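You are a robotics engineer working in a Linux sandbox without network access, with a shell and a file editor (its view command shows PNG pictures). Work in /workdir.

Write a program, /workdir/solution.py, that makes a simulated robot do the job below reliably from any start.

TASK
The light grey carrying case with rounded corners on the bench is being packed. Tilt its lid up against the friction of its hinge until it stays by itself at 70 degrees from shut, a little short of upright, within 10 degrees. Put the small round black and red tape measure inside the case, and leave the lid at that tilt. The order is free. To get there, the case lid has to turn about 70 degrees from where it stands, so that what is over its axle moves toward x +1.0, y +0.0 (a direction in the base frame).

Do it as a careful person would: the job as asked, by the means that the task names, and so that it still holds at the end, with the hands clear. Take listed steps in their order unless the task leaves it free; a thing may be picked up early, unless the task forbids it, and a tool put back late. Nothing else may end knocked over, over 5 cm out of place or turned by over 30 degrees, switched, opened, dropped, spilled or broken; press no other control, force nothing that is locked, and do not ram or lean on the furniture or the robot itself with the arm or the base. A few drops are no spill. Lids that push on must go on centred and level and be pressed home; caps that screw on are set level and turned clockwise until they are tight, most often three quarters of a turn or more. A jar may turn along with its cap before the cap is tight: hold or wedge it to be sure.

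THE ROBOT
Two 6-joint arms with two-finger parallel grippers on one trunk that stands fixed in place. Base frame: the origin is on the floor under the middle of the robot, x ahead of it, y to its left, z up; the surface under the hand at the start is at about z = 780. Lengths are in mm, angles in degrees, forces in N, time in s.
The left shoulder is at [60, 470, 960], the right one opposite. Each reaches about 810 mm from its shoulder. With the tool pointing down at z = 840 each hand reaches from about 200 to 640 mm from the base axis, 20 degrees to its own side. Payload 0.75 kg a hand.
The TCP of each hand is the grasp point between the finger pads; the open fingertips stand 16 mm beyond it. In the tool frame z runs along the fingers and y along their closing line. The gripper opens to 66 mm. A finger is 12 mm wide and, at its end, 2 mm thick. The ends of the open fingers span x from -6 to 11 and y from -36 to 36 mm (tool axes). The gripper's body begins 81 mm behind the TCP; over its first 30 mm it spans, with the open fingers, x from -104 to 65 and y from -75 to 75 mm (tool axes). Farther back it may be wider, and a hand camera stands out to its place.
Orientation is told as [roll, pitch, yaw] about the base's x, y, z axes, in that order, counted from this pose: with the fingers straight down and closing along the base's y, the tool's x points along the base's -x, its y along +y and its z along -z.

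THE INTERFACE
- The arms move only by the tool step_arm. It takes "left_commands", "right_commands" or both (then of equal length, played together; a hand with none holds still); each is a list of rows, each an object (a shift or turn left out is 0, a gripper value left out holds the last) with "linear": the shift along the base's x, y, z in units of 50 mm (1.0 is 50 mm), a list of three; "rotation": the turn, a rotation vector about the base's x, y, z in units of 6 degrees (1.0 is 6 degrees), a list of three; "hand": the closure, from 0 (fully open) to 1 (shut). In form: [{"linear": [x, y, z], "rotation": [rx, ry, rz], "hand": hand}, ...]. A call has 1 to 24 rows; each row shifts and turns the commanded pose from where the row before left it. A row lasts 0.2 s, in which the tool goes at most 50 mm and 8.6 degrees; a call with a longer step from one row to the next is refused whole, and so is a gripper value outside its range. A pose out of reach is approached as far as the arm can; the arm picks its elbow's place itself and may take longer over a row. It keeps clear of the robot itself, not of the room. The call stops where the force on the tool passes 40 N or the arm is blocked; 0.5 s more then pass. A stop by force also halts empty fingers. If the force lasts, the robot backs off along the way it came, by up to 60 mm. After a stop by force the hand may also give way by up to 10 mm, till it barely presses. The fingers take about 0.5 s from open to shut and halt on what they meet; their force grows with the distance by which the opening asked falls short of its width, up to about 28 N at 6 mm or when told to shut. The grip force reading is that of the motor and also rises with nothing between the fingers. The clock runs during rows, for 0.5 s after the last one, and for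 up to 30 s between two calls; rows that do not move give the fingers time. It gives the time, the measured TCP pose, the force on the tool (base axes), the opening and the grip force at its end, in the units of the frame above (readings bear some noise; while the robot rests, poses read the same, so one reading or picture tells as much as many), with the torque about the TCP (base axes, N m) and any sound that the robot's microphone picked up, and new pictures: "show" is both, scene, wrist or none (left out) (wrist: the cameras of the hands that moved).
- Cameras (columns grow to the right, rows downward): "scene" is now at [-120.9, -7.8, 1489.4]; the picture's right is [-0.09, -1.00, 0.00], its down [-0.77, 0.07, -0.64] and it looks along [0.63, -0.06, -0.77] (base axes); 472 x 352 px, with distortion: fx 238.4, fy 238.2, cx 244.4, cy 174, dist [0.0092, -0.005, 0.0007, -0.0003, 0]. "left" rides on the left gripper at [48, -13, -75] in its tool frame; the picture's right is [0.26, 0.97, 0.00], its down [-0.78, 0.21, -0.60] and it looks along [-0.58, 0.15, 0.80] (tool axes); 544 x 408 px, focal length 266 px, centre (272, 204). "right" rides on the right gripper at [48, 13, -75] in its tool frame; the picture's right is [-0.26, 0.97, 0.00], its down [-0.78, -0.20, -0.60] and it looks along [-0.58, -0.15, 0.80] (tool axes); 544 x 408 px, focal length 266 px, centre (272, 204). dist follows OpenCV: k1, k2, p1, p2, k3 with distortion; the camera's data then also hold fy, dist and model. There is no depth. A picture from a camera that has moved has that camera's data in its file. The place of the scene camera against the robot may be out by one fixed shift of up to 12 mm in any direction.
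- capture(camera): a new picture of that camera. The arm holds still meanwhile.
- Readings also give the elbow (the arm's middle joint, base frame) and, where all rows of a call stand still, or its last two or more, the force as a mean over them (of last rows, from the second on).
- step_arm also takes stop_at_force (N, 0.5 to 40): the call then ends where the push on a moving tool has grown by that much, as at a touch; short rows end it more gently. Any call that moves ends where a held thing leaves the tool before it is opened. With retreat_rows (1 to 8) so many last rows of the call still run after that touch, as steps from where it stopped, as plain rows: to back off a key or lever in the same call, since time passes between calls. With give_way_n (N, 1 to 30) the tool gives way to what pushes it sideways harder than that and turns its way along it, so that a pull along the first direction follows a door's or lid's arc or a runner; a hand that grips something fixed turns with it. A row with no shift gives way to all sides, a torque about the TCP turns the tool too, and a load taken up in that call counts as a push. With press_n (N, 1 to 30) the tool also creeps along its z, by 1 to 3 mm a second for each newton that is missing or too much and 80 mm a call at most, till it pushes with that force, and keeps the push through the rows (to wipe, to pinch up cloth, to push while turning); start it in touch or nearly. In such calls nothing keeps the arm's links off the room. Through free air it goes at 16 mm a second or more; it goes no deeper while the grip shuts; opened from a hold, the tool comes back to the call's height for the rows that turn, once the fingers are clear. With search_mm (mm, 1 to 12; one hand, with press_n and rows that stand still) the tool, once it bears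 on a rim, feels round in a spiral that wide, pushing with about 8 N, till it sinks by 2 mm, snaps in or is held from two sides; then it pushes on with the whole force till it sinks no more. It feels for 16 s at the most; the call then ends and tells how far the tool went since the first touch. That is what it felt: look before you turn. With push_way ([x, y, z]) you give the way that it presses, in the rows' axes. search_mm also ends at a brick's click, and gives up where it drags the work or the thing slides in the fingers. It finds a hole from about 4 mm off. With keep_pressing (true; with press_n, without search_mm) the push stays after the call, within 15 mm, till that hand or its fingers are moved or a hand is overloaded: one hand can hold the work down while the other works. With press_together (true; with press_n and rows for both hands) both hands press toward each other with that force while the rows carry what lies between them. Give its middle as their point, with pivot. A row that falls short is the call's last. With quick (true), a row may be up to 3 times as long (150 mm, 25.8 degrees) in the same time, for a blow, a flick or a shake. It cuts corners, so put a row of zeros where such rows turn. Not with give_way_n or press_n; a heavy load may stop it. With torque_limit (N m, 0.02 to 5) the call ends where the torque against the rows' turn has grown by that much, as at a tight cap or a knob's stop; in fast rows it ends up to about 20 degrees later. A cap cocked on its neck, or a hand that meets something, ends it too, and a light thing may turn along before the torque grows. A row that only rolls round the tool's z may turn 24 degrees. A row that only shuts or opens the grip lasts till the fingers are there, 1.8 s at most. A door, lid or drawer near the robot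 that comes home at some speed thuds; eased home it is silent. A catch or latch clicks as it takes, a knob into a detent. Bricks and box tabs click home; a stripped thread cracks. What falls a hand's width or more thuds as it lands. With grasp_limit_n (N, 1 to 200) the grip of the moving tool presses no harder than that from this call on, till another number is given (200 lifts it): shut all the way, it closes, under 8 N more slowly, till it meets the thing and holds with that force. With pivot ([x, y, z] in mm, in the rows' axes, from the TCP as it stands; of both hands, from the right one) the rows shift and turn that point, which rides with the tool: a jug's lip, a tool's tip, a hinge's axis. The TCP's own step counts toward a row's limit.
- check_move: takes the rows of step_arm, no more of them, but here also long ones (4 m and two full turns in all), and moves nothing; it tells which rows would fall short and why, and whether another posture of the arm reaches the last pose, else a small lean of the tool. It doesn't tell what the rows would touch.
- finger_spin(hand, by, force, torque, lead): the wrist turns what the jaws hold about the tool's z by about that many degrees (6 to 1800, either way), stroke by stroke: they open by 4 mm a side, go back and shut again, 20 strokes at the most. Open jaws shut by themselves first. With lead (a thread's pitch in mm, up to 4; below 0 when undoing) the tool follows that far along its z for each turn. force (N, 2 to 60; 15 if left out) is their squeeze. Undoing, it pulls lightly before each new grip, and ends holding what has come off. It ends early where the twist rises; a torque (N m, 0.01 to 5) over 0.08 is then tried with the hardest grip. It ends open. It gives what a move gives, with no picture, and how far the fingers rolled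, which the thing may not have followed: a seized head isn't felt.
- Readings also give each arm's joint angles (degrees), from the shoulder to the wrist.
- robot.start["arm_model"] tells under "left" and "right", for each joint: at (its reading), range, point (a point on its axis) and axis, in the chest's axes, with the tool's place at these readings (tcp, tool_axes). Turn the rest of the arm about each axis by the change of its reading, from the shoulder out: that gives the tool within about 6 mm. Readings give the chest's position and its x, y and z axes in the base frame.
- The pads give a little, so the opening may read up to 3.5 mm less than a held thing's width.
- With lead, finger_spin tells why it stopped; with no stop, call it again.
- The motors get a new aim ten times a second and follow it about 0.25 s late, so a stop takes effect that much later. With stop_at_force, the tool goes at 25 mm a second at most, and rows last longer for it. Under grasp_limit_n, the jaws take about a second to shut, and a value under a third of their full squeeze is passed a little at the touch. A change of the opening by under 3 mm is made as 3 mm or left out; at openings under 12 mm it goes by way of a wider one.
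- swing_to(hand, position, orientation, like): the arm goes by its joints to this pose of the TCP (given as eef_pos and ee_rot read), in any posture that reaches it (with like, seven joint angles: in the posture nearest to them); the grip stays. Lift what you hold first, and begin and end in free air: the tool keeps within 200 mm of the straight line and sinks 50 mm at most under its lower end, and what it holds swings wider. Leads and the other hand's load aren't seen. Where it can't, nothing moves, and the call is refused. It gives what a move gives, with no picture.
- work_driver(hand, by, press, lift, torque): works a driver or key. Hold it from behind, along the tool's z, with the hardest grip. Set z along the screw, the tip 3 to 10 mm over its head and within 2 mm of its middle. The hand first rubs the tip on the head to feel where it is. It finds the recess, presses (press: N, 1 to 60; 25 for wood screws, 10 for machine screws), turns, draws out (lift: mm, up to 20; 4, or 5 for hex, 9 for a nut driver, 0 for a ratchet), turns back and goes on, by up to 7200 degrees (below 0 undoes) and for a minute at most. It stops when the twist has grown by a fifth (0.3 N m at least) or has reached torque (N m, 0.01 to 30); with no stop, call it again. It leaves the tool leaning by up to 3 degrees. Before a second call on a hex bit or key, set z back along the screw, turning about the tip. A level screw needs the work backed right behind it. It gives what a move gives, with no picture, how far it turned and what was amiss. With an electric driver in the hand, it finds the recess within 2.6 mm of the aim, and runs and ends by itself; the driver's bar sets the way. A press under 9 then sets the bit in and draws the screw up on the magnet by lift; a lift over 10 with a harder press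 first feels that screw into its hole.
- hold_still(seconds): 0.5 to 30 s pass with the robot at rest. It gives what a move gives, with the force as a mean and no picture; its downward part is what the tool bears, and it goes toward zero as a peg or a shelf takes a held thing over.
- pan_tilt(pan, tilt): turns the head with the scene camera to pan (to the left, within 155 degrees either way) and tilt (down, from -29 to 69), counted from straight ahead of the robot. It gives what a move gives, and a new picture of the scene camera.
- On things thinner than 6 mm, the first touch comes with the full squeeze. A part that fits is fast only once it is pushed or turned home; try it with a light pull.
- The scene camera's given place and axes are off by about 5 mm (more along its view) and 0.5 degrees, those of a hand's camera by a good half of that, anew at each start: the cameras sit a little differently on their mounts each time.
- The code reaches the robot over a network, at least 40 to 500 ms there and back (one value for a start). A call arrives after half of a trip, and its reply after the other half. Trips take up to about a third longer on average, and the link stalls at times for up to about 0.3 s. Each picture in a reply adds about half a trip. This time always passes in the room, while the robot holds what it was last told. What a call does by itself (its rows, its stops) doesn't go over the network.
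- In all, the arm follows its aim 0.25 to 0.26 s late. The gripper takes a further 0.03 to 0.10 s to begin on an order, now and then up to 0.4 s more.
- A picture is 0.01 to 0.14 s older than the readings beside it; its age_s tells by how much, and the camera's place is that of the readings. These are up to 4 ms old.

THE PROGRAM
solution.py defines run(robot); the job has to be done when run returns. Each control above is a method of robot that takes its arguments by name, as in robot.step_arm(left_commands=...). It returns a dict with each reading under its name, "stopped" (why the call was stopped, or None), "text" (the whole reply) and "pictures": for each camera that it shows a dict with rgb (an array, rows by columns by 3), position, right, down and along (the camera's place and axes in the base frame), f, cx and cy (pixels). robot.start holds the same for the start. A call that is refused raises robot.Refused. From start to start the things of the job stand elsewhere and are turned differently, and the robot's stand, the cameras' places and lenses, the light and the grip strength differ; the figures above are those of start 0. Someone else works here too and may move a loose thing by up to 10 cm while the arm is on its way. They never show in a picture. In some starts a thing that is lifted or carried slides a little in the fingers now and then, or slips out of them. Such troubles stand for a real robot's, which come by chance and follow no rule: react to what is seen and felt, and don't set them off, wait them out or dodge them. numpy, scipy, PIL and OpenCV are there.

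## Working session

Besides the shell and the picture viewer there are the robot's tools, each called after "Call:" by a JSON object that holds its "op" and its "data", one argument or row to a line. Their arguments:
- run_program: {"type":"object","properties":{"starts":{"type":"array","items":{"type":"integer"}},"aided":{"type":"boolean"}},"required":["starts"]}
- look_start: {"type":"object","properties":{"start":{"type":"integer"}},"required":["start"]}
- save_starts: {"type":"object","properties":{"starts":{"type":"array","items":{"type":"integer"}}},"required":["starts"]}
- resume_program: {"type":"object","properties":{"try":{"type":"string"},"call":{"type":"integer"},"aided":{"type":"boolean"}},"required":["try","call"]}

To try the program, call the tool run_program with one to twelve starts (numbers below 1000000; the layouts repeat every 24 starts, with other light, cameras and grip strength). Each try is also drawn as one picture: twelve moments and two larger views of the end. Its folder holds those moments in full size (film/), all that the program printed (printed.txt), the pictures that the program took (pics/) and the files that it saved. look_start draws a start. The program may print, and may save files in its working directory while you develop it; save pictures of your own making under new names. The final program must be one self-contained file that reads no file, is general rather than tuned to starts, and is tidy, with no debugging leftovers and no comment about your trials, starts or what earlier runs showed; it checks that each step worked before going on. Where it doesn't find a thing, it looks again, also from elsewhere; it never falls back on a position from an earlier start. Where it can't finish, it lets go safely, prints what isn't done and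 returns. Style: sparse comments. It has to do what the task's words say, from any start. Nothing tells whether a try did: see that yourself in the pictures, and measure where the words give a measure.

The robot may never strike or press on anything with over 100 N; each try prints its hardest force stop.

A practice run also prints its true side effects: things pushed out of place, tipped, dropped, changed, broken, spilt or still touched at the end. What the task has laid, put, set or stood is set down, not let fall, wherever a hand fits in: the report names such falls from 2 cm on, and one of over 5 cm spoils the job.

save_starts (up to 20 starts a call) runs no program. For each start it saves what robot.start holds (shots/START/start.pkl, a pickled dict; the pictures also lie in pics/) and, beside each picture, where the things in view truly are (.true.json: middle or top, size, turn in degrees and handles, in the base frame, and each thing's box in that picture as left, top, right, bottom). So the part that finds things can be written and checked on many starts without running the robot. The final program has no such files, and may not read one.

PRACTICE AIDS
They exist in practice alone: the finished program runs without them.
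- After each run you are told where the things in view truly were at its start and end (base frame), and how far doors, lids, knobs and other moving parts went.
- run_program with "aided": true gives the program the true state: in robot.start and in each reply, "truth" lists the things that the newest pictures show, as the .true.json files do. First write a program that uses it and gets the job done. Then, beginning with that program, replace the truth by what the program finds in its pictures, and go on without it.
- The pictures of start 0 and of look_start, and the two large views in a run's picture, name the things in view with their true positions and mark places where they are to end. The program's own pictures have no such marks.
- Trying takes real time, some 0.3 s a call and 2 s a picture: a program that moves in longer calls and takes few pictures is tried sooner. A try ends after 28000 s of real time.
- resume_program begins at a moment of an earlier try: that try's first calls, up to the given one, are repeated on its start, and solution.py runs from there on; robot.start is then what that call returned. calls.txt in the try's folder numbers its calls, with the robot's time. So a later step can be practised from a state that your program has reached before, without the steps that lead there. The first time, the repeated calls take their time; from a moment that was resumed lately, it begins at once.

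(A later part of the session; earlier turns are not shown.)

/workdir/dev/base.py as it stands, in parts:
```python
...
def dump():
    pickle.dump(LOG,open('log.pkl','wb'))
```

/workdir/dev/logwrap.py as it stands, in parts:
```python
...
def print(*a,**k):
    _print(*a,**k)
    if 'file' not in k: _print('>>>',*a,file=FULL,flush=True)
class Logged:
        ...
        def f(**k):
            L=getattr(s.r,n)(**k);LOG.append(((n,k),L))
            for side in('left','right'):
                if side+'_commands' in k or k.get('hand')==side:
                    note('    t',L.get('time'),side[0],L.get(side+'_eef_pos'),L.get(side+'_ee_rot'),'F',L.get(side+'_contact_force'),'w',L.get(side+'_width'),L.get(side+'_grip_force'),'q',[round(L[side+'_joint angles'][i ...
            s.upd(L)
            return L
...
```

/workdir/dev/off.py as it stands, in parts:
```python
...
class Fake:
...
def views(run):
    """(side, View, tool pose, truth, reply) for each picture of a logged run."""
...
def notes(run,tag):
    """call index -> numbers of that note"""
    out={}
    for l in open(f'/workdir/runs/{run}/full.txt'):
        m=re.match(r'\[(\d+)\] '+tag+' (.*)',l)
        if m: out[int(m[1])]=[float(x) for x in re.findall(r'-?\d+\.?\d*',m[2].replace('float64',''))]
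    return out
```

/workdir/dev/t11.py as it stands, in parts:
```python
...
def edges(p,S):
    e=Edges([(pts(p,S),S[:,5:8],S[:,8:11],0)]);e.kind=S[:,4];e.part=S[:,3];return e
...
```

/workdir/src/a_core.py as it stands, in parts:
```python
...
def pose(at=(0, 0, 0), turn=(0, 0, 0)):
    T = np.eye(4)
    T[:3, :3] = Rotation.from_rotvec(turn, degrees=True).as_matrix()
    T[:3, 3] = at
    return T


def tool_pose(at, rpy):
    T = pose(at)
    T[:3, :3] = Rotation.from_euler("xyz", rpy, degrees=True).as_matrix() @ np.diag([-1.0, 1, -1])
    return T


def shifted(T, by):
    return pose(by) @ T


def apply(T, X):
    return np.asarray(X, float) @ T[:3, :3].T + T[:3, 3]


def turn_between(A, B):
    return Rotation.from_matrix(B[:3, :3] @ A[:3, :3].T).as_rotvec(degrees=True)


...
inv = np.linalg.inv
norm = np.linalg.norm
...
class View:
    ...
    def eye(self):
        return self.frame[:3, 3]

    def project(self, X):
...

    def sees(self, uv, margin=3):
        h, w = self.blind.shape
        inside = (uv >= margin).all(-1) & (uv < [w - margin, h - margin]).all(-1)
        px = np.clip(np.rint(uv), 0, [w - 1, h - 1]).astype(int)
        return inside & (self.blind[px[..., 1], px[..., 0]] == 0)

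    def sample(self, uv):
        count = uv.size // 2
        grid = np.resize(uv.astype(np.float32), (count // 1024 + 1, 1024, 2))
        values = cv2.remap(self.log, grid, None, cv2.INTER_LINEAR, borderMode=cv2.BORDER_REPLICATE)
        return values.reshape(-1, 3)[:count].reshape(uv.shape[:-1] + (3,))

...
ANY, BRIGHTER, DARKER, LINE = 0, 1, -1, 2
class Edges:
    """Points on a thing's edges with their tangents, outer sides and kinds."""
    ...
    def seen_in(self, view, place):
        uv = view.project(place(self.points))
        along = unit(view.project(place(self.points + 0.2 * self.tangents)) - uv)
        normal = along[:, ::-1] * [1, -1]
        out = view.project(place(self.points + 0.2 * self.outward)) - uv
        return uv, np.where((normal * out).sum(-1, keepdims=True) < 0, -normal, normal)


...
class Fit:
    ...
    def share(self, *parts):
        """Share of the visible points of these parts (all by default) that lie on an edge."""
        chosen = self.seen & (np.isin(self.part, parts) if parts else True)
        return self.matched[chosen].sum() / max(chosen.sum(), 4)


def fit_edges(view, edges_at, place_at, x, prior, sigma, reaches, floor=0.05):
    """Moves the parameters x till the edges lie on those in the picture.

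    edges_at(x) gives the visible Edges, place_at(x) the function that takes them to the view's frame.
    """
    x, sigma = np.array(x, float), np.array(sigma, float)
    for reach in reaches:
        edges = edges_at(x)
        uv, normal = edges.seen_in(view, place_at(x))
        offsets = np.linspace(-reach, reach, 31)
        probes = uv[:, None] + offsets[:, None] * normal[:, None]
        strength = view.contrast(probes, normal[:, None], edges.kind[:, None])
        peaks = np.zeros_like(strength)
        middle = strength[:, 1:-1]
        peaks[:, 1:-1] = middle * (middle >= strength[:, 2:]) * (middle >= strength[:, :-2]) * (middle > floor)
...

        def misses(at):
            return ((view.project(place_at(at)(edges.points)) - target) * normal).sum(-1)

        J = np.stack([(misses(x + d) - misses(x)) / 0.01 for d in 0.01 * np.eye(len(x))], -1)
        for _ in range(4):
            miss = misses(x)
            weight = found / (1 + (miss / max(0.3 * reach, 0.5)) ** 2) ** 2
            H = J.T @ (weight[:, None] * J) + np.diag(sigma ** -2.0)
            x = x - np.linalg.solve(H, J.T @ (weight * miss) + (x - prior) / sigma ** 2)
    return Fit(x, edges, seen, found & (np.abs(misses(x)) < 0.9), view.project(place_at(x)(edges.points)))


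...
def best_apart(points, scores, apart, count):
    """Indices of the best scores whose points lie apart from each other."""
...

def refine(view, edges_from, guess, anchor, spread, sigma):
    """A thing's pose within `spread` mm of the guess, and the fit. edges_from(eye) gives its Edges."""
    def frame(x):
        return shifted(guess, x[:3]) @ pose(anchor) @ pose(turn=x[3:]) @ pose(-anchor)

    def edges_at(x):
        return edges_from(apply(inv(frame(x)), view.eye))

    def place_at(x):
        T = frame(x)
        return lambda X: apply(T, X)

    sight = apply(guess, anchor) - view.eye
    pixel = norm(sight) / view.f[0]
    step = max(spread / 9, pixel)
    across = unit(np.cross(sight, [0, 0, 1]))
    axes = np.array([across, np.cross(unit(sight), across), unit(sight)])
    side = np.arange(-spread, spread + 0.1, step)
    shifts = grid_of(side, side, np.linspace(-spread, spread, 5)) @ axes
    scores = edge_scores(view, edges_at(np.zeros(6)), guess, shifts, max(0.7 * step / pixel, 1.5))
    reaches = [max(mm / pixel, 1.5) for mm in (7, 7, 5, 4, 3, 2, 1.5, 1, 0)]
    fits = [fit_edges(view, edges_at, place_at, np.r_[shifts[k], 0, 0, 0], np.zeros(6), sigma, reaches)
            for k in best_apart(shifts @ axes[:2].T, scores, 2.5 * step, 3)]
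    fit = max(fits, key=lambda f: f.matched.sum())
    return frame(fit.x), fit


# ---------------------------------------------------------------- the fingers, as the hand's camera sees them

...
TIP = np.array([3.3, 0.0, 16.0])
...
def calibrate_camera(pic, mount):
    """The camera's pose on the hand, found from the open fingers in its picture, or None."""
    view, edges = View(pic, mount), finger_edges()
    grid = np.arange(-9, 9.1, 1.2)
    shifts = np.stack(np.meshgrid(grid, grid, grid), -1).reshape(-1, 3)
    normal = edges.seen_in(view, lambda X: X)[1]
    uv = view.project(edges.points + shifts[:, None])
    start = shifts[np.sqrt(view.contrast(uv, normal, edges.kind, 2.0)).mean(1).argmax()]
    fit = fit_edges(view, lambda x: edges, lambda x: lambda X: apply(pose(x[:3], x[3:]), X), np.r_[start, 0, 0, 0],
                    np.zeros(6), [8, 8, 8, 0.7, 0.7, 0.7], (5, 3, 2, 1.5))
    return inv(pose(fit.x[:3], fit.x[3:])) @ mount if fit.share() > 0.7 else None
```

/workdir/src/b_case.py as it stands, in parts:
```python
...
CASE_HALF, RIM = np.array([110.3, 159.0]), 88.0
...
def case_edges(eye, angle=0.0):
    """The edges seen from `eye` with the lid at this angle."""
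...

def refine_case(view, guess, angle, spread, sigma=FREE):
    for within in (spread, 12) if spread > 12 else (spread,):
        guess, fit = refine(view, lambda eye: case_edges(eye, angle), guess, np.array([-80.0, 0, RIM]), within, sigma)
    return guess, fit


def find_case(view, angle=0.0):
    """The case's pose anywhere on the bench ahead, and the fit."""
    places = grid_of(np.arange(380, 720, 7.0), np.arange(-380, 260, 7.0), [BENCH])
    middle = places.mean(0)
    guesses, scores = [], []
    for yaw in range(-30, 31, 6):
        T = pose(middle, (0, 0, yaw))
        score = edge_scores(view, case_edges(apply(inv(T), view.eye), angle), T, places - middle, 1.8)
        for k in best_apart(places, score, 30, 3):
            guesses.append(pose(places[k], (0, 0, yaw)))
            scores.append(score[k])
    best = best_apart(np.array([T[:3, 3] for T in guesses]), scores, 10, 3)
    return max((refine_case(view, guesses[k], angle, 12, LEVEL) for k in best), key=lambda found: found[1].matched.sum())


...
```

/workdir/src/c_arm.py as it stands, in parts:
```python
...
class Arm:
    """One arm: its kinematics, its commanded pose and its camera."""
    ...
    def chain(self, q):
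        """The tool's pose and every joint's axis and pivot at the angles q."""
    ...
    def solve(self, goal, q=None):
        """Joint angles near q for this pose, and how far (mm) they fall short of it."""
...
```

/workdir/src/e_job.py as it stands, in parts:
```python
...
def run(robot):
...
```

View /workdir/dev/m0.png

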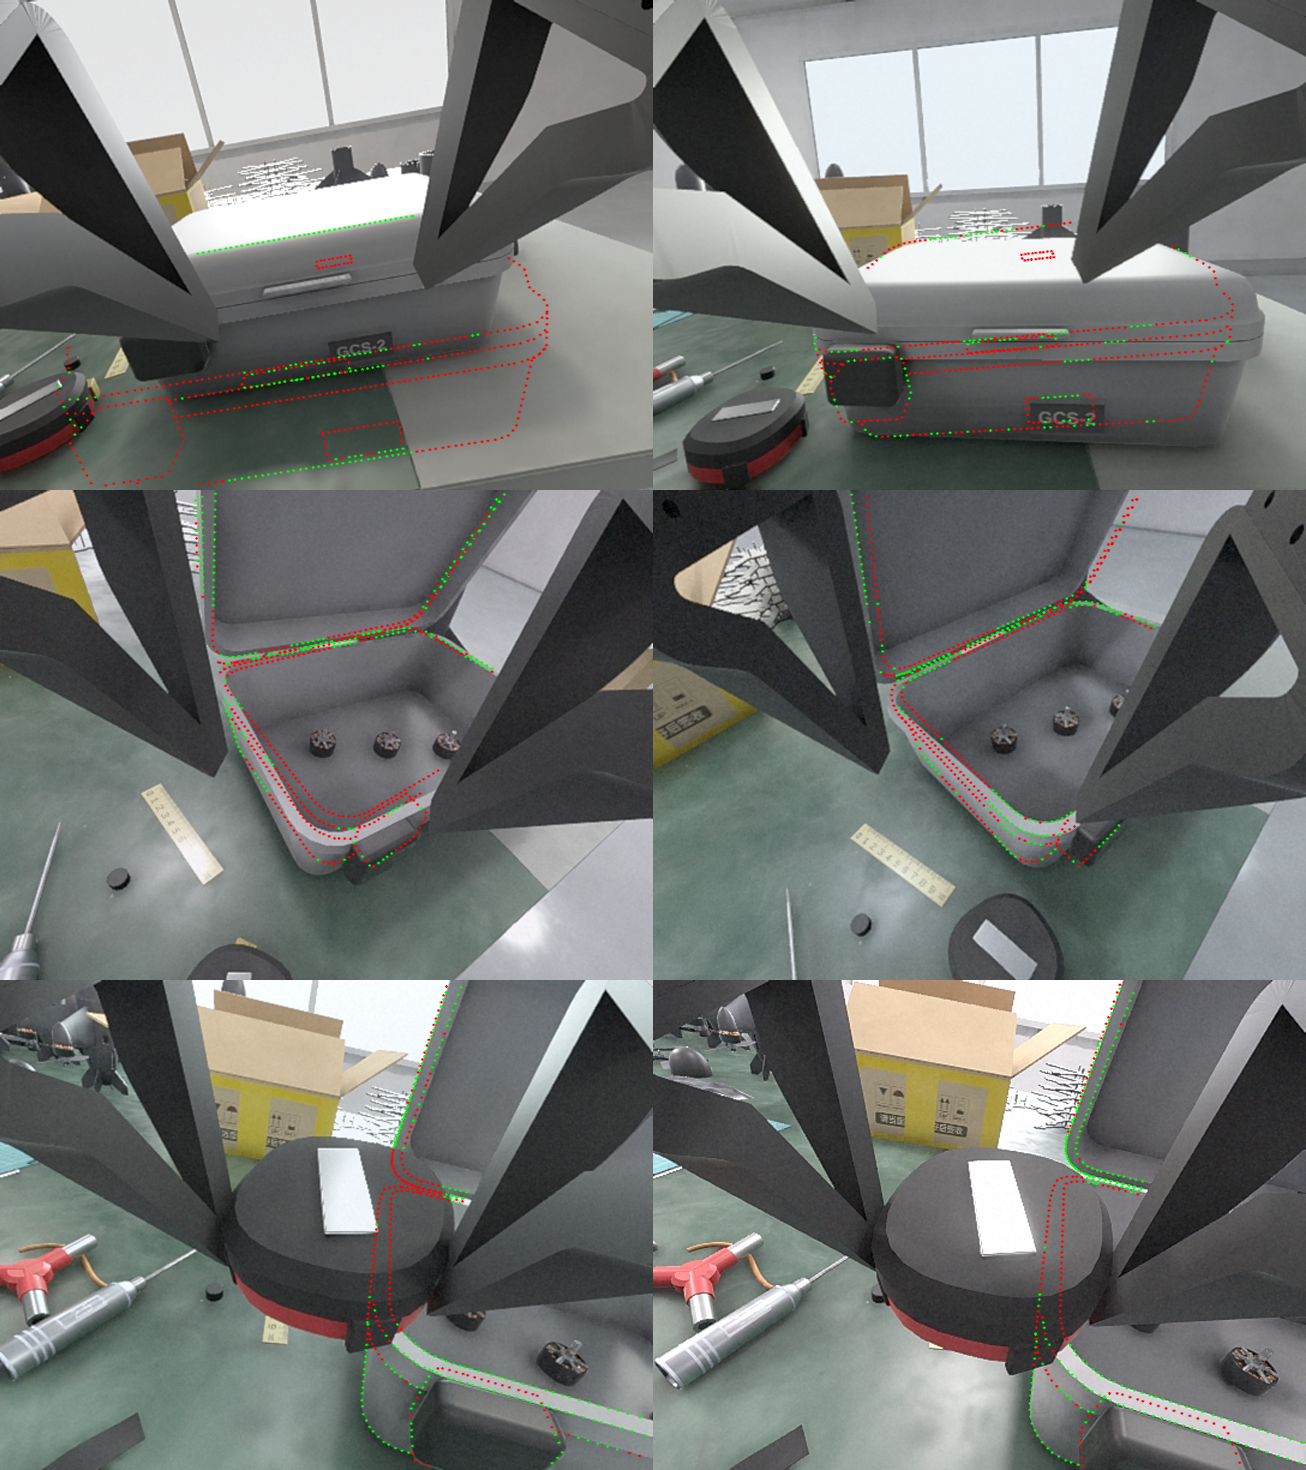

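```bash
cd /workdir; cp -r src dev/src_v1; cat > dev/new.py <<'E'
def edge_maps(view):
    """How clearly each pixel lies on an edge: for 16 ways of its normal, then for 16 ways taken either way."""
    gx, gy = (cv2.Sobel(view.log, -1, dx, 1 - dx, scale=0.2) for dx in (1, 0))
    signed, either = [], []
    for angle in np.radians(22.5 * np.arange(8)):
        across, along = np.cos(angle) * gx + np.sin(angle) * gy, np.cos(angle) * gy - np.sin(angle) * gx
        grey, askew = across.mean(-1), 1.5 * np.abs(along.mean(-1))
        signed.append((grey - askew, -grey - askew))
        either.append(np.abs(grey) + 0.3 * norm(across - grey[..., None], axis=-1) - askew)
    maps = np.maximum(np.array([s[0] for s in signed] + [s[1] for s in signed] + either, np.float32) - 0.02, 0)
    return maps / (maps + 0.05) * (view.blind == 0)


def search(view, edges, T, anchor, prior, count):
    """Shifts and turns (about the anchor) of the pose T that lay the edges on the picture's, best first."""
    uv, normal = edges.seen_in(view, lambda X: apply(T, X))
    chosen = np.flatnonzero(view.sees(uv, -25, masked=False))
    chosen = chosen[::len(chosen) // 180 + 1]
    kind, way = edges.kind[chosen], np.rint(np.degrees(np.arctan2(*normal[chosen].T[::-1])) / 22.5).astype(int)
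    layer = np.where(np.abs(kind) == 1, (way + 8 * (kind == DARKER)) % 16, 16 + way % 8)
    middle = apply(T, anchor)
    arms = apply(T, edges.points[chosen]) - middle

    def places(x):
        turns = Rotation.from_rotvec(x[:, 3:], degrees=True).as_matrix()
        return view.project(arms @ turns.transpose(0, 2, 1) + (middle + x[:, :3])[:, None])

    J = ((places(0.01 * np.eye(6)) - places(np.zeros((1, 6)))) / 0.01 * normal[chosen]).sum(-1)
    rng, maps, (h, w) = np.random.default_rng(0), edge_maps(view), view.blind.shape
    x = rng.normal(size=(count, 1, 6)) @ np.linalg.cholesky(prior).T
    for reach, keep in ((5, 160), (4, 100), (3, 60), (2, 40), (2, 24), (1, 16), (1, 16)):
        wide = np.array([cv2.blur(cv2.dilate(m, np.ones((2 * reach - 1,) * 2, np.uint8)), (2 * reach + 1,) * 2) for m in maps])
        wide[:, view.blind > 0] = 0.3
        wide[:, [0, -1]] = wide[:, :, [0, -1]] = 0.3
        px = np.clip(np.rint(places(x.reshape(-1, 6))), 0, [w - 1, h - 1]).astype(int)
        score = wide[layer, px[..., 1], px[..., 0]].mean(1).reshape(x.shape[:2]) - 0.002 * (x @ inv(prior) * x).sum(-1)
        best = x[np.arange(len(x)), score.argmax(1)][np.argsort(-score.max(1))[:keep]]
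        jitter = np.linalg.cholesky(inv(J @ J.T / len(chosen) * 12 / reach ** 2 + 6 * inv(prior)))
        x = best[:, None] + rng.normal(size=(len(best), 4000 // keep, 6)) @ jitter.T
        x[:, 0] = best
    return best[best_apart(best @ J / np.sqrt(len(chosen)), -np.arange(len(best)), 2.5, 3)]


def refine(view, edges_from, guess, anchor, shift, aim=0.0, turn=0.0, trust=1.0):
    """A thing's pose near the guess, and the fit. edges_from(eye) gives its Edges.

    shift and turn tell how far off the thing may be, aim how far the camera may be turned from its reading.
    """
    def frame(x):
        middle = apply(guess, anchor)
        return pose(middle + x[:3], x[3:]) @ pose(-middle) @ guess

    def edges_at(x):
        return edges_from(apply(inv(frame(x)), view.eye))

    def place_at(x):
        T = frame(x)
        return lambda X: apply(T, X)

    swing = aim * np.c_[np.radians(np.cross(np.eye(3), apply(guess, anchor) - view.eye)), np.eye(3)]
    prior = swing.T @ swing + np.diag(np.r_[shift * np.ones(3), turn * np.ones(3)] ** 2 + 1e-3)
    fits = [fit_edges(view, edges_at, place_at, x, trust * inv(prior), (4, 3, 2.5, 2, 1.5, 1.5))
            for x in search(view, edges_at(np.zeros(6)), guess, anchor, prior, 16000)]
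    fit = max(fits, key=lambda f: f.matched.sum())
    return frame(fit.x), fit
E
python3 - <<'E'
s=open('/workdir/src/a_core.py').read()
old=s[s.index("def refine(view"):s.index("# ---------------------------------------------------------------- the fingers")]
s=s.replace(old,open('/workdir/dev/new.py').read()+"\n\n")
s=s.replace("def fit_edges(view, edges_at, place_at, x, prior, sigma, reaches, floor=0.05):","def fit_edges(view, edges_at, place_at, x, pull, reaches, floor=0.05):")
s=s.replace('''takes them to the view's frame.
    """
    x, sigma = np.array(x, float), np.array(sigma, float)
''','''takes them to the view's frame.
    The matrix `pull` draws x toward zero.
    """
''')
s=s.replace("H = J.T @ (weight[:, None] * J) + np.diag(sigma ** -2.0)","H = J.T @ (weight[:, None] * J) + pull").replace("J.T @ (weight * miss) + (x - prior) / sigma ** 2)","J.T @ (weight * miss) + pull @ x)")
s=s.replace("np.zeros(6), [8, 8, 8, 0.7, 0.7, 0.7], (5, 3, 2, 1.5))","np.diag([0.016] * 3 + [2] * 3), (5, 3, 2, 1.5))")
old=s[s.index("    def sees(self"):s.index("    def sample")]
new='''    def frames(self, uv, margin=3):
        return (uv >= margin).all(-1) & (uv < np.array(self.blind.shape[::-1]) - margin).all(-1)

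    def sees(self, uv):
        px = np.clip(np.rint(uv), 0, np.array(self.blind.shape[::-1]) - 1).astype(int)
        return self.frames(uv) & (self.blind[px[..., 1], px[..., 0]] == 0)

'''
s=s.replace(old,new).replace("view.sees(uv, -25, masked=False)","view.frames(uv, -25)")
open('/workdir/src/a_core.py','w').write(s)
s=open('/workdir/src/b_case.py').read()
old=s[s.index("def refine_case"):s.index("def find_case")]
new='''def refine_case(view, guess, angle, shift, aim=0.0, turn=(0, 0, 1), trust=1.0):
    return refine(view, lambda eye: case_edges(eye, angle), guess, (0, 0, RIM), shift, aim, np.array(turn), trust)


'''
s=s.replace(old,new)
open('/workdir/src/b_case.py','w').write(s)
E
cat > dev/t25.py <<'E'
exec(open('/workdir/dev/off.py').read())
import time,sys
from multiprocessing import Pool
def true_case(tr):
    l=tr['case lid'];ax=np.array(l['axis']);yaw=np.degrees(np.arctan2(-ax[0],ax[1]))
    return pose(l['pivot'],(0,0,yaw))@pose((-111,0,-88)),l['now']
def one(run):
    N=notes(run,'case');out=[];rng=np.random.default_rng(1)
    for c,v,P,tr,k in views(run):
        if k in N and k<45:
            C,ang=true_case(tr);t=time.time()
            T,fit=refine_case(v,shifted(C,rng.normal(size=3)*6),0 if ang<5 else ang+1.3,10,3)
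            E=inv(P)@C@inv(T)@P
            out.append('%s %d %s old %.2f new %.2f n %d  E pos %s rot %s  t %.1f'%(run[9:],k,c[0],N[k][6],fit.share(),fit.seen.sum(),E[:3,3],turn_between(np.eye(4),E),time.time()-t))
    return out
with Pool(2) as p:
    for o in p.imap(one,[f'012_start{n}' for n in range(2,14)]): print('\n'.join(o))
E
OMP_NUM_THREADS=1 OPENBLAS_NUM_THREADS=1 python3 dev/t25.py
```

```text
2 4 r old 0.29 new 0.80 n 354  E pos [  6.9 -15.7   0.8] rot [1.  4.7 3.9]  t 1.1
3 4 r old 0.88 new 0.87 n 420  E pos [ 1.2  7.1 -4.9] rot [-1.4 -0.8 -1.3]  t 1.1
3 6 r old 0.83 new 0.86 n 391  E pos [ 3.1  9.  -6.1] rot [-2.1 -0.  -1.1]  t 1.0
3 9 r old 0.86 new 0.85 n 396  E pos [ 2.7  8.9 -4.5] rot [-1.8 -0.6 -1.2]  t 1.1
3 11 r old 0.85 new 0.84 n 392  E pos [ 2.5  8.7 -4.4] rot [-1.7 -0.5 -1.1]  t 0.9
3 29 l old 0.64 new 0.67 n 458  E pos [ 2.   1.3 -1.3] rot [-1.2  0.1  0.5]  t 1.1
3 31 l old 0.72 new 0.73 n 414  E pos [ 1.6  0.2 -1.8] rot [-1.2  0.7  0.4]  t 0.8
4 5 r old 0.87 new 0.86 n 386  E pos [11.1 14.4 -9.7] rot [-3.7  0.7  1.7]  t 0.8
4 7 r old 0.79 new 0.80 n 403  E pos [16.5  6.3 -8.9] rot [-2.   1.8  1.5]  t 1.1
4 10 r old 0.81 new 0.82 n 447  E pos [ 15.3   8.9 -11.4] rot [-2.7  2.2  1.5]  t 0.9
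4 12 r old 0.81 new 0.82 n 427  E pos [ 15.    8.7 -10.5] rot [-2.4  2.1  1.7]  t 1.1
4 30 l old 0.38 new 0.82 n 534  E pos [ 1.5 -5.  -6.7] rot [ 3.7 -2.4 -6. ]  t 0.8
5 4 r old 0.78 new 0.78 n 437  E pos [-5.5 -8.2  2. ] rot [ 1.7 -1.  -1.9]  t 1.0
5 6 r old 0.77 new 0.76 n 427  E pos [-7.7 -2.4  2.1] rot [ 0.2 -2.3 -1.9]  t 0.7
5 9 r old 0.79 new 0.80 n 386  E pos [-7.7 -1.4  2.8] rot [ 0.4 -1.8 -1.7]  t 0.8
5 13 r old 0.87 new 0.87 n 375  E pos [-8.  -2.9  3.6] rot [ 0.1 -2.4 -2.1]  t 1.0
5 31 l old 0.88 new 0.90 n 497  E pos [-1.1 -0.6 -3.6] rot [-2.6 -1.   0.4]  t 0.9
5 33 l old 0.86 new 0.89 n 421  E pos [-2.4 -1.9 -1. ] rot [-3.  -0.1  0.1]  t 1.1
6 4 r old 0.87 new 0.86 n 377  E pos [ 3.7 -3.5 -0.8] rot [0.1 1.1 2.9]  t 0.9
6 6 r old 0.86 new 0.86 n 402  E pos [ 4.1 -7.1  1.1] rot [ 1.2 -0.5  2.5]  t 0.8
6 10 r old 0.80 new 0.78 n 424  E pos [ 2.9 -6.4  0.9] rot [ 1.3 -0.3  2.8]  t 0.8
6 13 r old 0.80 new 0.79 n 418  E pos [ 2.9 -6.9  0.8] rot [1.2 0.  2.7]  t 0.9
6 31 l old 0.76 new 0.75 n 526  E pos [ 2.1  5.4 -0.2] rot [-1.7  1.1 -4. ]  t 0.9
6 33 l old 0.83 new 0.84 n 407  E pos [2.8 2.2 0.3] rot [-1.6  1.9 -4.3]  t 1.0
7 4 r old 0.88 new 0.87 n 431  E pos [ 1.  -3.2 -1.9] rot [-0.2  1.3  0.6]  t 0.9
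7 6 r old 0.84 new 0.83 n 412  E pos [ 2.  -5.5  1.2] rot [ 1.  -0.1  0.5]  t 1.1
7 9 r old 0.78 new 0.74 n 409  E pos [ 1.6 -4.  -0.9] rot [0.7 1.4 0.7]  t 0.9
7 11 r old 0.85 new 0.83 n 400  E pos [ 1.8 -5.7 -0.2] rot [0.5 0.4 0.4]  t 1.1
7 29 l old 0.75 new 0.73 n 572  E pos [ 2.6  0.9 -5.6] rot [ 3.  -1.   0.4]  t 0.8
7 31 l old 0.78 new 0.74 n 401  E pos [ 2.1 -0.8 -4.5] rot [ 1.9 -2.1  0.5]  t 0.8
8 4 r old 0.77 new 0.76 n 467  E pos [-4.7  0.9 -5. ] rot [-0.4 -0.6  2.2]  t 0.9
8 6 r old 0.69 new 0.62 n 409  E pos [-3.6  6.2 -3.2] rot [-2.1 -1.8  1.8]  t 1.1
8 9 r old 0.78 new 0.75 n 402  E pos [-3.9  5.1 -2.7] rot [-2.4 -1.8  1.4]  t 1.0
8 13 r old 0.81 new 0.81 n 405  E pos [-3.9  7.2 -3.2] rot [-1.5 -1.5  2.1]  t 1.0
8 31 l old 0.76 new 0.75 n 568  E pos [ 2.   0.2 -5.8] rot [ 1.7 -0.7 -0.8]  t 0.7
8 33 l old 0.78 new 0.77 n 393  E pos [ 2.  -0.8 -3.8] rot [ 0.9 -1.5 -0.5]  t 0.8
9 4 r old 0.77 new 0.75 n 439  E pos [-1.2  2.2 -1.6] rot [ 0.4 -0.4 -1.7]  t 0.9
9 6 r old 0.71 new 0.70 n 421  E pos [1.7 2.9 0.5] rot [-0.2 -2.4 -2. ]  t 0.8
9 11 r old 0.83 new 0.84 n 399  E pos [ 1.   3.3 -1.5] rot [-0.6 -1.6 -2.2]  t 1.2
9 13 r old 0.82 new 0.82 n 389  E pos [ 0.7  3.1 -1.4] rot [-0.6 -1.3 -2.1]  t 0.8
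9 31 l old 0.81 new 0.82 n 505  E pos [ 4.5  4.4 -2.8] rot [1.  1.6 0.6]  t 0.8
9 33 l old 0.83 new 0.84 n 416  E pos [ 5.1  3.3 -2.4] rot [1.3 1.2 0.8]  t 0.8
10 4 r old 0.86 new 0.87 n 412  E pos [ 1.2 -3.1 -1.6] rot [0.2 1.  2.1]  t 0.9
10 6 r old 0.76 new 0.71 n 410  E pos [ 1.4 -4.7  0. ] rot [ 1.  -0.5  1.9]  t 0.8
10 9 r old 0.82 new 0.79 n 406  E pos [ 0.8 -6.5 -0.6] rot [0.6 0.1 1.9]  t 1.1
10 11 r old 0.82 new 0.81 n 407  E pos [ 0.4 -4.9  0.3] rot [ 0.6 -0.1  1.8]  t 0.9
10 29 l old 0.84 new 0.83 n 490  E pos [ 0.5 -1.5 -2.8] rot [-1.4 -0.6 -0.4]  t 0.8
10 31 l old 0.85 new 0.84 n 412  E pos [-0.9 -2.3 -1.2] rot [-1.7  0.1 -0.5]  t 0.8
11 4 r old 0.26 new 0.78 n 461  E pos [-6.5 13.5 -6.6] rot [ 0.3 -4.3 -7.9]  t 0.8
12 4 r old 0.84 new 0.84 n 401  E pos [  9.  -11.7   0.8] rot [0.4 3.6 0.7]  t 0.9
12 6 r old 0.83 new 0.82 n 406  E pos [  8.9 -22.1   2.1] rot [ 3.3  2.7 -0.1]  t 1.0
12 9 r old 0.91 new 0.89 n 417  E pos [  8.2 -21.5   2.7] rot [3.4 1.9 0.4]  t 0.8
12 11 r old 0.89 new 0.89 n 411  E pos [  7.7 -22.3   2.9] rot [3.5 2.  0.4]  t 1.1
12 29 l old 0.89 new 0.87 n 457  E pos [-1.2 -6.  -1.1] rot [-1.2 -1.4  4.2]  t 0.8
12 31 l old 0.88 new 0.87 n 411  E pos [-2.9 -5.4  0.8] rot [-1.6 -1.1  4.3]  t 0.9
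13 4 r old 0.88 new 0.87 n 399  E pos [  2.3 -13.9   5. ] rot [1.8 1.9 1.5]  t 1.0
13 6 r old 0.83 new 0.84 n 393  E pos [  0.6 -18.4   6.9] rot [2.8 0.8 1.2]  t 0.8
13 11 r old 0.86 new 0.86 n 430  E pos [  0.7 -18.    7.6] rot [3.2 0.5 1.4]  t 1.0
13 16 r old 0.85 new 0.85 n 417  E pos [  0.5 -19.    8. ] rot [2.9 0.4 1.3]  t 0.8
13 34 l old 0.38 new 0.74 n 481  E pos [-1.3  2.2 -0.2] rot [-5.2  0.5  5.8]  t 0.8
```

```bash
cd /workdir; cat > dev/t26.py <<'E'
exec(open('/workdir/dev/off.py').read())
for run in ['011_start0','011_start1']+[f'012_start{n}' for n in (3,8,5,6,7,9,10,12)]:
    L=pickle.load(open(f'/workdir/runs/{run}/log.pkl','rb'));N=notes(run,'tape');out=[];last=None
    for k,(tag,r) in enumerate(L):
        if 'left_eef_pos' in r: last=r
        if k in N and last['left_grip_force']>10:
            t=[t for t in r['truth'] if t['name']=='tape measure'][0]
            P=tool_pose(last['left_eef_pos'],last['left_ee_rot']);held=inv(tool_pose(N[k][3:6],(0,-8,0))@pose(-TIP))
            out.append('%s>%s'%(P[:3,3].round(),np.array(t['centre'])-apply(P@held,[0,0,15.5])))
    print(run[3:],*out)
E
python3 dev/t26.py; grep -A12 '\] spot' runs/012_start6/full.txt | head -0; grep -E '\] (tape|spot)' runs/012_start6/full.txt runs/012_start12/full.txt | cut -d: -f2 | cut -c1-130
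```

```text
_start0 [331. 143. 822.]>[-2.4 -3.2 -1.3] [384. 113. 921.]>[-2.  -2.6 -0.1] [449. -19. 908.]>[-1.9 -1.6 -1. ] [454. -22. 857.]>[-2.1 -1.8 -1.3]
_start1 [381. 182. 823.]>[ 1.9  3.7 -1.1] [436. 146. 930.]>[ 3.3  3.1 -1.9] [495.  18. 916.]>[ 2.5  4.7 -2.6] [502.  17. 861.]>[ 1.4  4.5 -1.2]
_start3 [335. 134. 821.]>[ 1.8 -1.3 -0.2] [379. 103. 928.]>[1.4 1.  0.9] [441. -21. 915.]>[1.1 1.2 1. ] [450. -22. 856.]>[0.8 2.2 0.3]
_start8 [372. 148. 823.]>[-1.3 -1.4  1.4] [380. 105. 919.]>[-1.6 -0.7  1.2] [449. -26. 912.]>[-1.5 -0.7  1.8] [454. -31. 860.]>[-1.3 -1.   1.3]
_start5 [380. 140. 822.]>[-0.8 -3.4 -1.2] [370. 104. 926.]>[-1.5 -9.3  3.8]
_start6 [416. 133. 822.]>[ 0.6  0.3 -3.5] [389. 100. 932.]>[ 3.4 -0.  -0.6]
_start7 [401. 196. 822.]>[-0.5 -2.2  2.7] [384. 157. 922.]>[-2.3 -1.6  1.1]
_start9 [354. 150. 824.]>[ 2.8  6.2 -0.9] [381.  94. 928.]>[ 3.7  6.3 -2.3]
_start10 [357. 143. 822.]>[-0.3 -4.1 -0.1] [385. 110. 926.]>[-0.9 -2.6  0.7]
_start12 [362. 162. 824.]>[-2.2 -5.2 -0.7] [378. 105. 927.]>[-3.6 -8.2 -0.1]
[35] spot (np.float64(418.07095308045245), np.float64(126.48002261988526), 780.0) [409.2 112.6 783.3]
[37] tape [418.7 118.  783.2] tip [-19.9  -6.1 111. ] [-1.8  1.1 -0.8] 0.86
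[39] tape [419.7 120.8 783.7] tip [-30.6  -1.9  45.5] [-0.6  0.7 -0.1] 0.71
[41] tape [420.4 122.6 783.3] tip [-31.7  -1.3   9.5] [-0.7 -0.3 -0.5] 0.72
[45] tape [420.5 122.8 783.1] tip [-22.3  -0.6   9.6] [0.2 0.2 0.2] 0.67
[47] tape [421.3 120.9 783.3] tip [-11.7  -1.2   9.5] [-0.5 -1.3  5. ] 0.76
[50] tape [418.8 123.3 796.5] tip [-10.7  -1.    8.8] [-0.2 -2.6  4.7] 0.74
[53] tape [404.1  96.3 908.2] tip [-11.5  -0.9   9.9] [-0.1 -1.6  4.8] 0.81
[33] spot (np.float64(370.20690369161167), np.float64(155.25302990843306), 780.0) [367.3 164.6 779.5]
[35] tape [365.7 163.  781.3] tip [-26.6   1.8 105.5] [ 1.2 -0.6  0.1] 0.99
[38] tape [367.3 163.6 781.1] tip [-35.5  -0.2  44.4] [-0.6 -0.2  0.1] 1.0
[41] tape [368.5 163.5 781. ] tip [-34.9  -0.4  10.8] [ 0.1  0.  -0.4] 1.0
[44] tape [368.5 162.5 781.3] tip [-21.3   0.4   9.3] [-0.  -0.2  0.3] 1.0
[46] tape [373.4 162.  781.6] tip [-14.   -0.1   9.7] [ 0.2 -0.5  0.3] 1.0
[49] tape [373.7 163.5 797.2] tip [-13.8  -0.    9.8] [ 0.3 -0.3  0.2] 0.97
[52] tape [396.6 103.8 905. ] tip [-13.6  -0.1   9.5] [ 0.2 -0.7  0.4] 0.98
```

```bash
cd /workdir; cat > dev/t27.py <<'E'
exec(open('/workdir/dev/off.py').read())
from multiprocessing import Pool
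def true_case(tr):
    l=tr['case lid'];ax=np.array(l['axis']);yaw=np.degrees(np.arctan2(-ax[0],ax[1]))
    return pose(l['pivot'],(0,0,yaw))@pose((-111,0,-88)),l['now']
def one(run):
    N=notes(run,'case');NT=notes(run,'tape');out={'left':[],'right':[]}
    for c,v,P,tr,k in views(run):
        if k in N and k<45:
            C,ang=true_case(tr);T,fit=refine_case(v,C,0 if ang<5 else ang+1.3,10,3);out[c].append((k,P,C@inv(T)@P))
        elif k in NT:
            t=tr['tape measure'];held=inv(tool_pose(NT[k][3:6],(0,-8,0))@pose(-TIP))
            out[c].append((k,P,pose(P[:3,3]+np.array(t['centre'])-apply(P@held,[0,0,15.5])) if t['centre'][2]>805 else None))
    return run,out
if __name__=='__main__':
  try: R=pickle.load(open('/workdir/dev/R.pkl','rb'))
  except:
    with Pool(2) as p: R=p.map(one,['011_start0','011_start1']+[f'012_start{n}' for n in (3,4,5,6,7,8,9,10,12,13)])
    pickle.dump(R,open('/workdir/dev/R.pkl','wb'))
  for run,out in R:
    for side in('right','left'):
        a=Arm(Fake(int(run[9:])),side);o=[x for x in out[side] if x[2] is not None]
        if len(o)<2: continue
        i0=0 if side=='right' else 1
        k,P,T=o[i0];seed=np.array([50,20,100,0,60,50.]) if side=='left' else np.array([70,10,110,-48,49,88.])
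        q=a.solve(P,seed)[0];ax=a.chain(q)[1][3:];d=np.r_[0,0,0,np.linalg.solve(ax.T,turn_between(P,T))];sh=T[:3,3]-a.chain(q+d)[0][:3,3];s=''
        for k2,P2,T2 in (o[1:2]+o[-1:] if side=='right' else o[2:5]):
            q2=a.solve(P2,q)[0];M=shifted(a.chain(q2+d)[0],sh)
            s+=' | %s vs %s'%((T2[:3,3]-M[:3,3]).round(),(T2[:3,3]-P2[:3,3]-(T[:3,3]-P[:3,3])).round())
            if side=='right': s+=' rot %.1f vs %.1f'%(norm(turn_between(M,T2)),norm(turn_between(P2,T2)-turn_between(P,T)))
        print(run[9:],side[0],d[3:],s)
E
OMP_NUM_THREADS=1 OPENBLAS_NUM_THREADS=1 python3 dev/t27.py | sort -k2,2 -s
```

```text
0 l [ 1.6 -1.1 -1.4]  | [ 1. -3. -2.] vs [ 0. -2. -4.] | [ 1. -2. -2.] vs [ 1. -1. -3.] | [ 2. -0. -2.] vs [ 1.  0. -4.]
1 l [-1.3  1.6  1.6]  | [ 2. -0. -1.] vs [ 1. -1. -1.] | [ 2. -1. -1.] vs [ 3. -2. -1.] | [ 1. -0. -2.] vs [ 2. -0. -2.]
3 l [-1.4  0.1 -0.3]  | [ 2. -2. -2.] vs [ 2. -3. -2.] | [ 2.  0. -2.] vs [ 2. -1. -1.] | [ 1. -0. -2.] vs [ 2. -1. -0.]
5 l [-2.8 -1.2  0.4]  | [ 2. -1. -2.] vs [ 0. -1. -3.] | [ 2. -3. -1.] vs [-1. -7.  2.]
6 l [-2.3  1.   4.5]  | [ 2. -2. -3.] vs [-1. -3. -3.] | [ 2. -2. -1.] vs [ 2. -3.  0.]
7 l [ 2.8 -0.9 -1.4]  | [-1. -5. -1.] vs [ 1. -5. -2.] | [-0. -6. -1.] vs [-1. -4. -3.]
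8 l [ 1.5 -1.   0.3]  | [-1. -5. -2.] vs [ 0. -4. -2.] | [ 1. -4. -1.] vs [-0. -3. -2.] | [ 1. -3. -0.] vs [ 0. -3. -2.]
9 l [ 0.8  1.6 -0.8]  | [ 1. -1. -2.] vs [ 2. -0. -3.] | [ 1. -2. -2.] vs [ 3.  0. -4.]
10 l [-1.6 -0.6  0.8]  | [ 2.  0. -2.] vs [ 1. -1. -1.]
12 l [-1.2 -1.5 -4.1]  | [ 2.  1. -0.] vs [ 2. -0. -0.] | [ 2. -1. -1.] vs [ 0. -3.  0.]
0 r [-1.8  0.4  2.3]  | [2. 2. 0.] vs [-1.  5.  1.] rot 0.6 vs 2.0 | [ 3. -1.  0.] vs [0. 2. 1.] rot 0.9 vs 1.4
1 r [ 2.2 -0.8  1.2]  | [ 0. -4. -2.] vs [ 3. -8. -4.] rot 1.1 vs 0.9 | [ 1. -1. -2.] vs [ 3. -4. -3.] rot 0.5 vs 0.6
3 r [-1.1 -1.3 -0.5]  | [-0.  4.  0.] vs [-3.  4. -3.] rot 0.6 vs 0.9 | [ 2.  1. -0.] vs [-1.  1. -3.] rot 0.9 vs 0.6
4 r [ 1.  -3.6  1.1]  | [-0. -2. -1.] vs [-2. -7. -9.] rot 0.3 vs 2.6 | [ 0. -1. -1.] vs [-1. -5. -8.] rot 0.2 vs 2.0
5 r [-1.3  1.8 -1.1]  | [-1.  1. -0.] vs [-1.  6.  4.] rot 0.4 vs 1.5 | [ 1.  1. -1.] vs [0. 5. 3.] rot 0.7 vs 1.6
6 r [1.4 0.1 2. ]  | [ 1. -1. -3.] vs [ 3. -3. -2.] rot 1.2 vs 1.6 | [ 1. -1. -2.] vs [ 3. -3. -1.] rot 0.7 vs 1.0
7 r [ 1.7 -0.1 -0.4]  | [ 0.  1. -3.] vs [ 2. -2. -3.] rot 1.1 vs 1.7 | [-1. -1. -2.] vs [ 1. -3. -2.] rot 0.8 vs 1.0
8 r [-0.7 -0.3  2.7]  | [-3.  5. -0.] vs [-5.  6. -1.] rot 1.6 vs 2.4 | [-1.  5. -1.] vs [-3.  6. -2.] rot 1.7 vs 2.3
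9 r [-0.4  0.5 -1.4]  | [-0. -1. -5.] vs [-1.  1. -4.] rot 1.9 vs 2.0 | [-1. -1. -3.] vs [-2.  0. -2.] rot 1.1 vs 1.1
10 r [1.2 0.2 1.3]  | [ 1.  1. -2.] vs [ 3. -1. -2.] rot 1.4 vs 1.8 | [-0.  1. -1.] vs [ 2. -1. -1.] rot 0.3 vs 0.7
12 r [ 4.8  0.5 -2.5]  | [-1. -2. -2.] vs [ 6. -9. -1.] rot 0.8 vs 2.9 | [ 1. -1. -3.] vs [ 8. -8. -2.] rot 1.1 vs 3.3
13 r [2.3 1.8 0.1]  | [ 0. -2. -2.] vs [ 6. -3.  2.] rot 0.7 vs 1.4 | [ 2. -0. -2.] vs [ 7. -2.  1.] rot 0.6 vs 1.8
```

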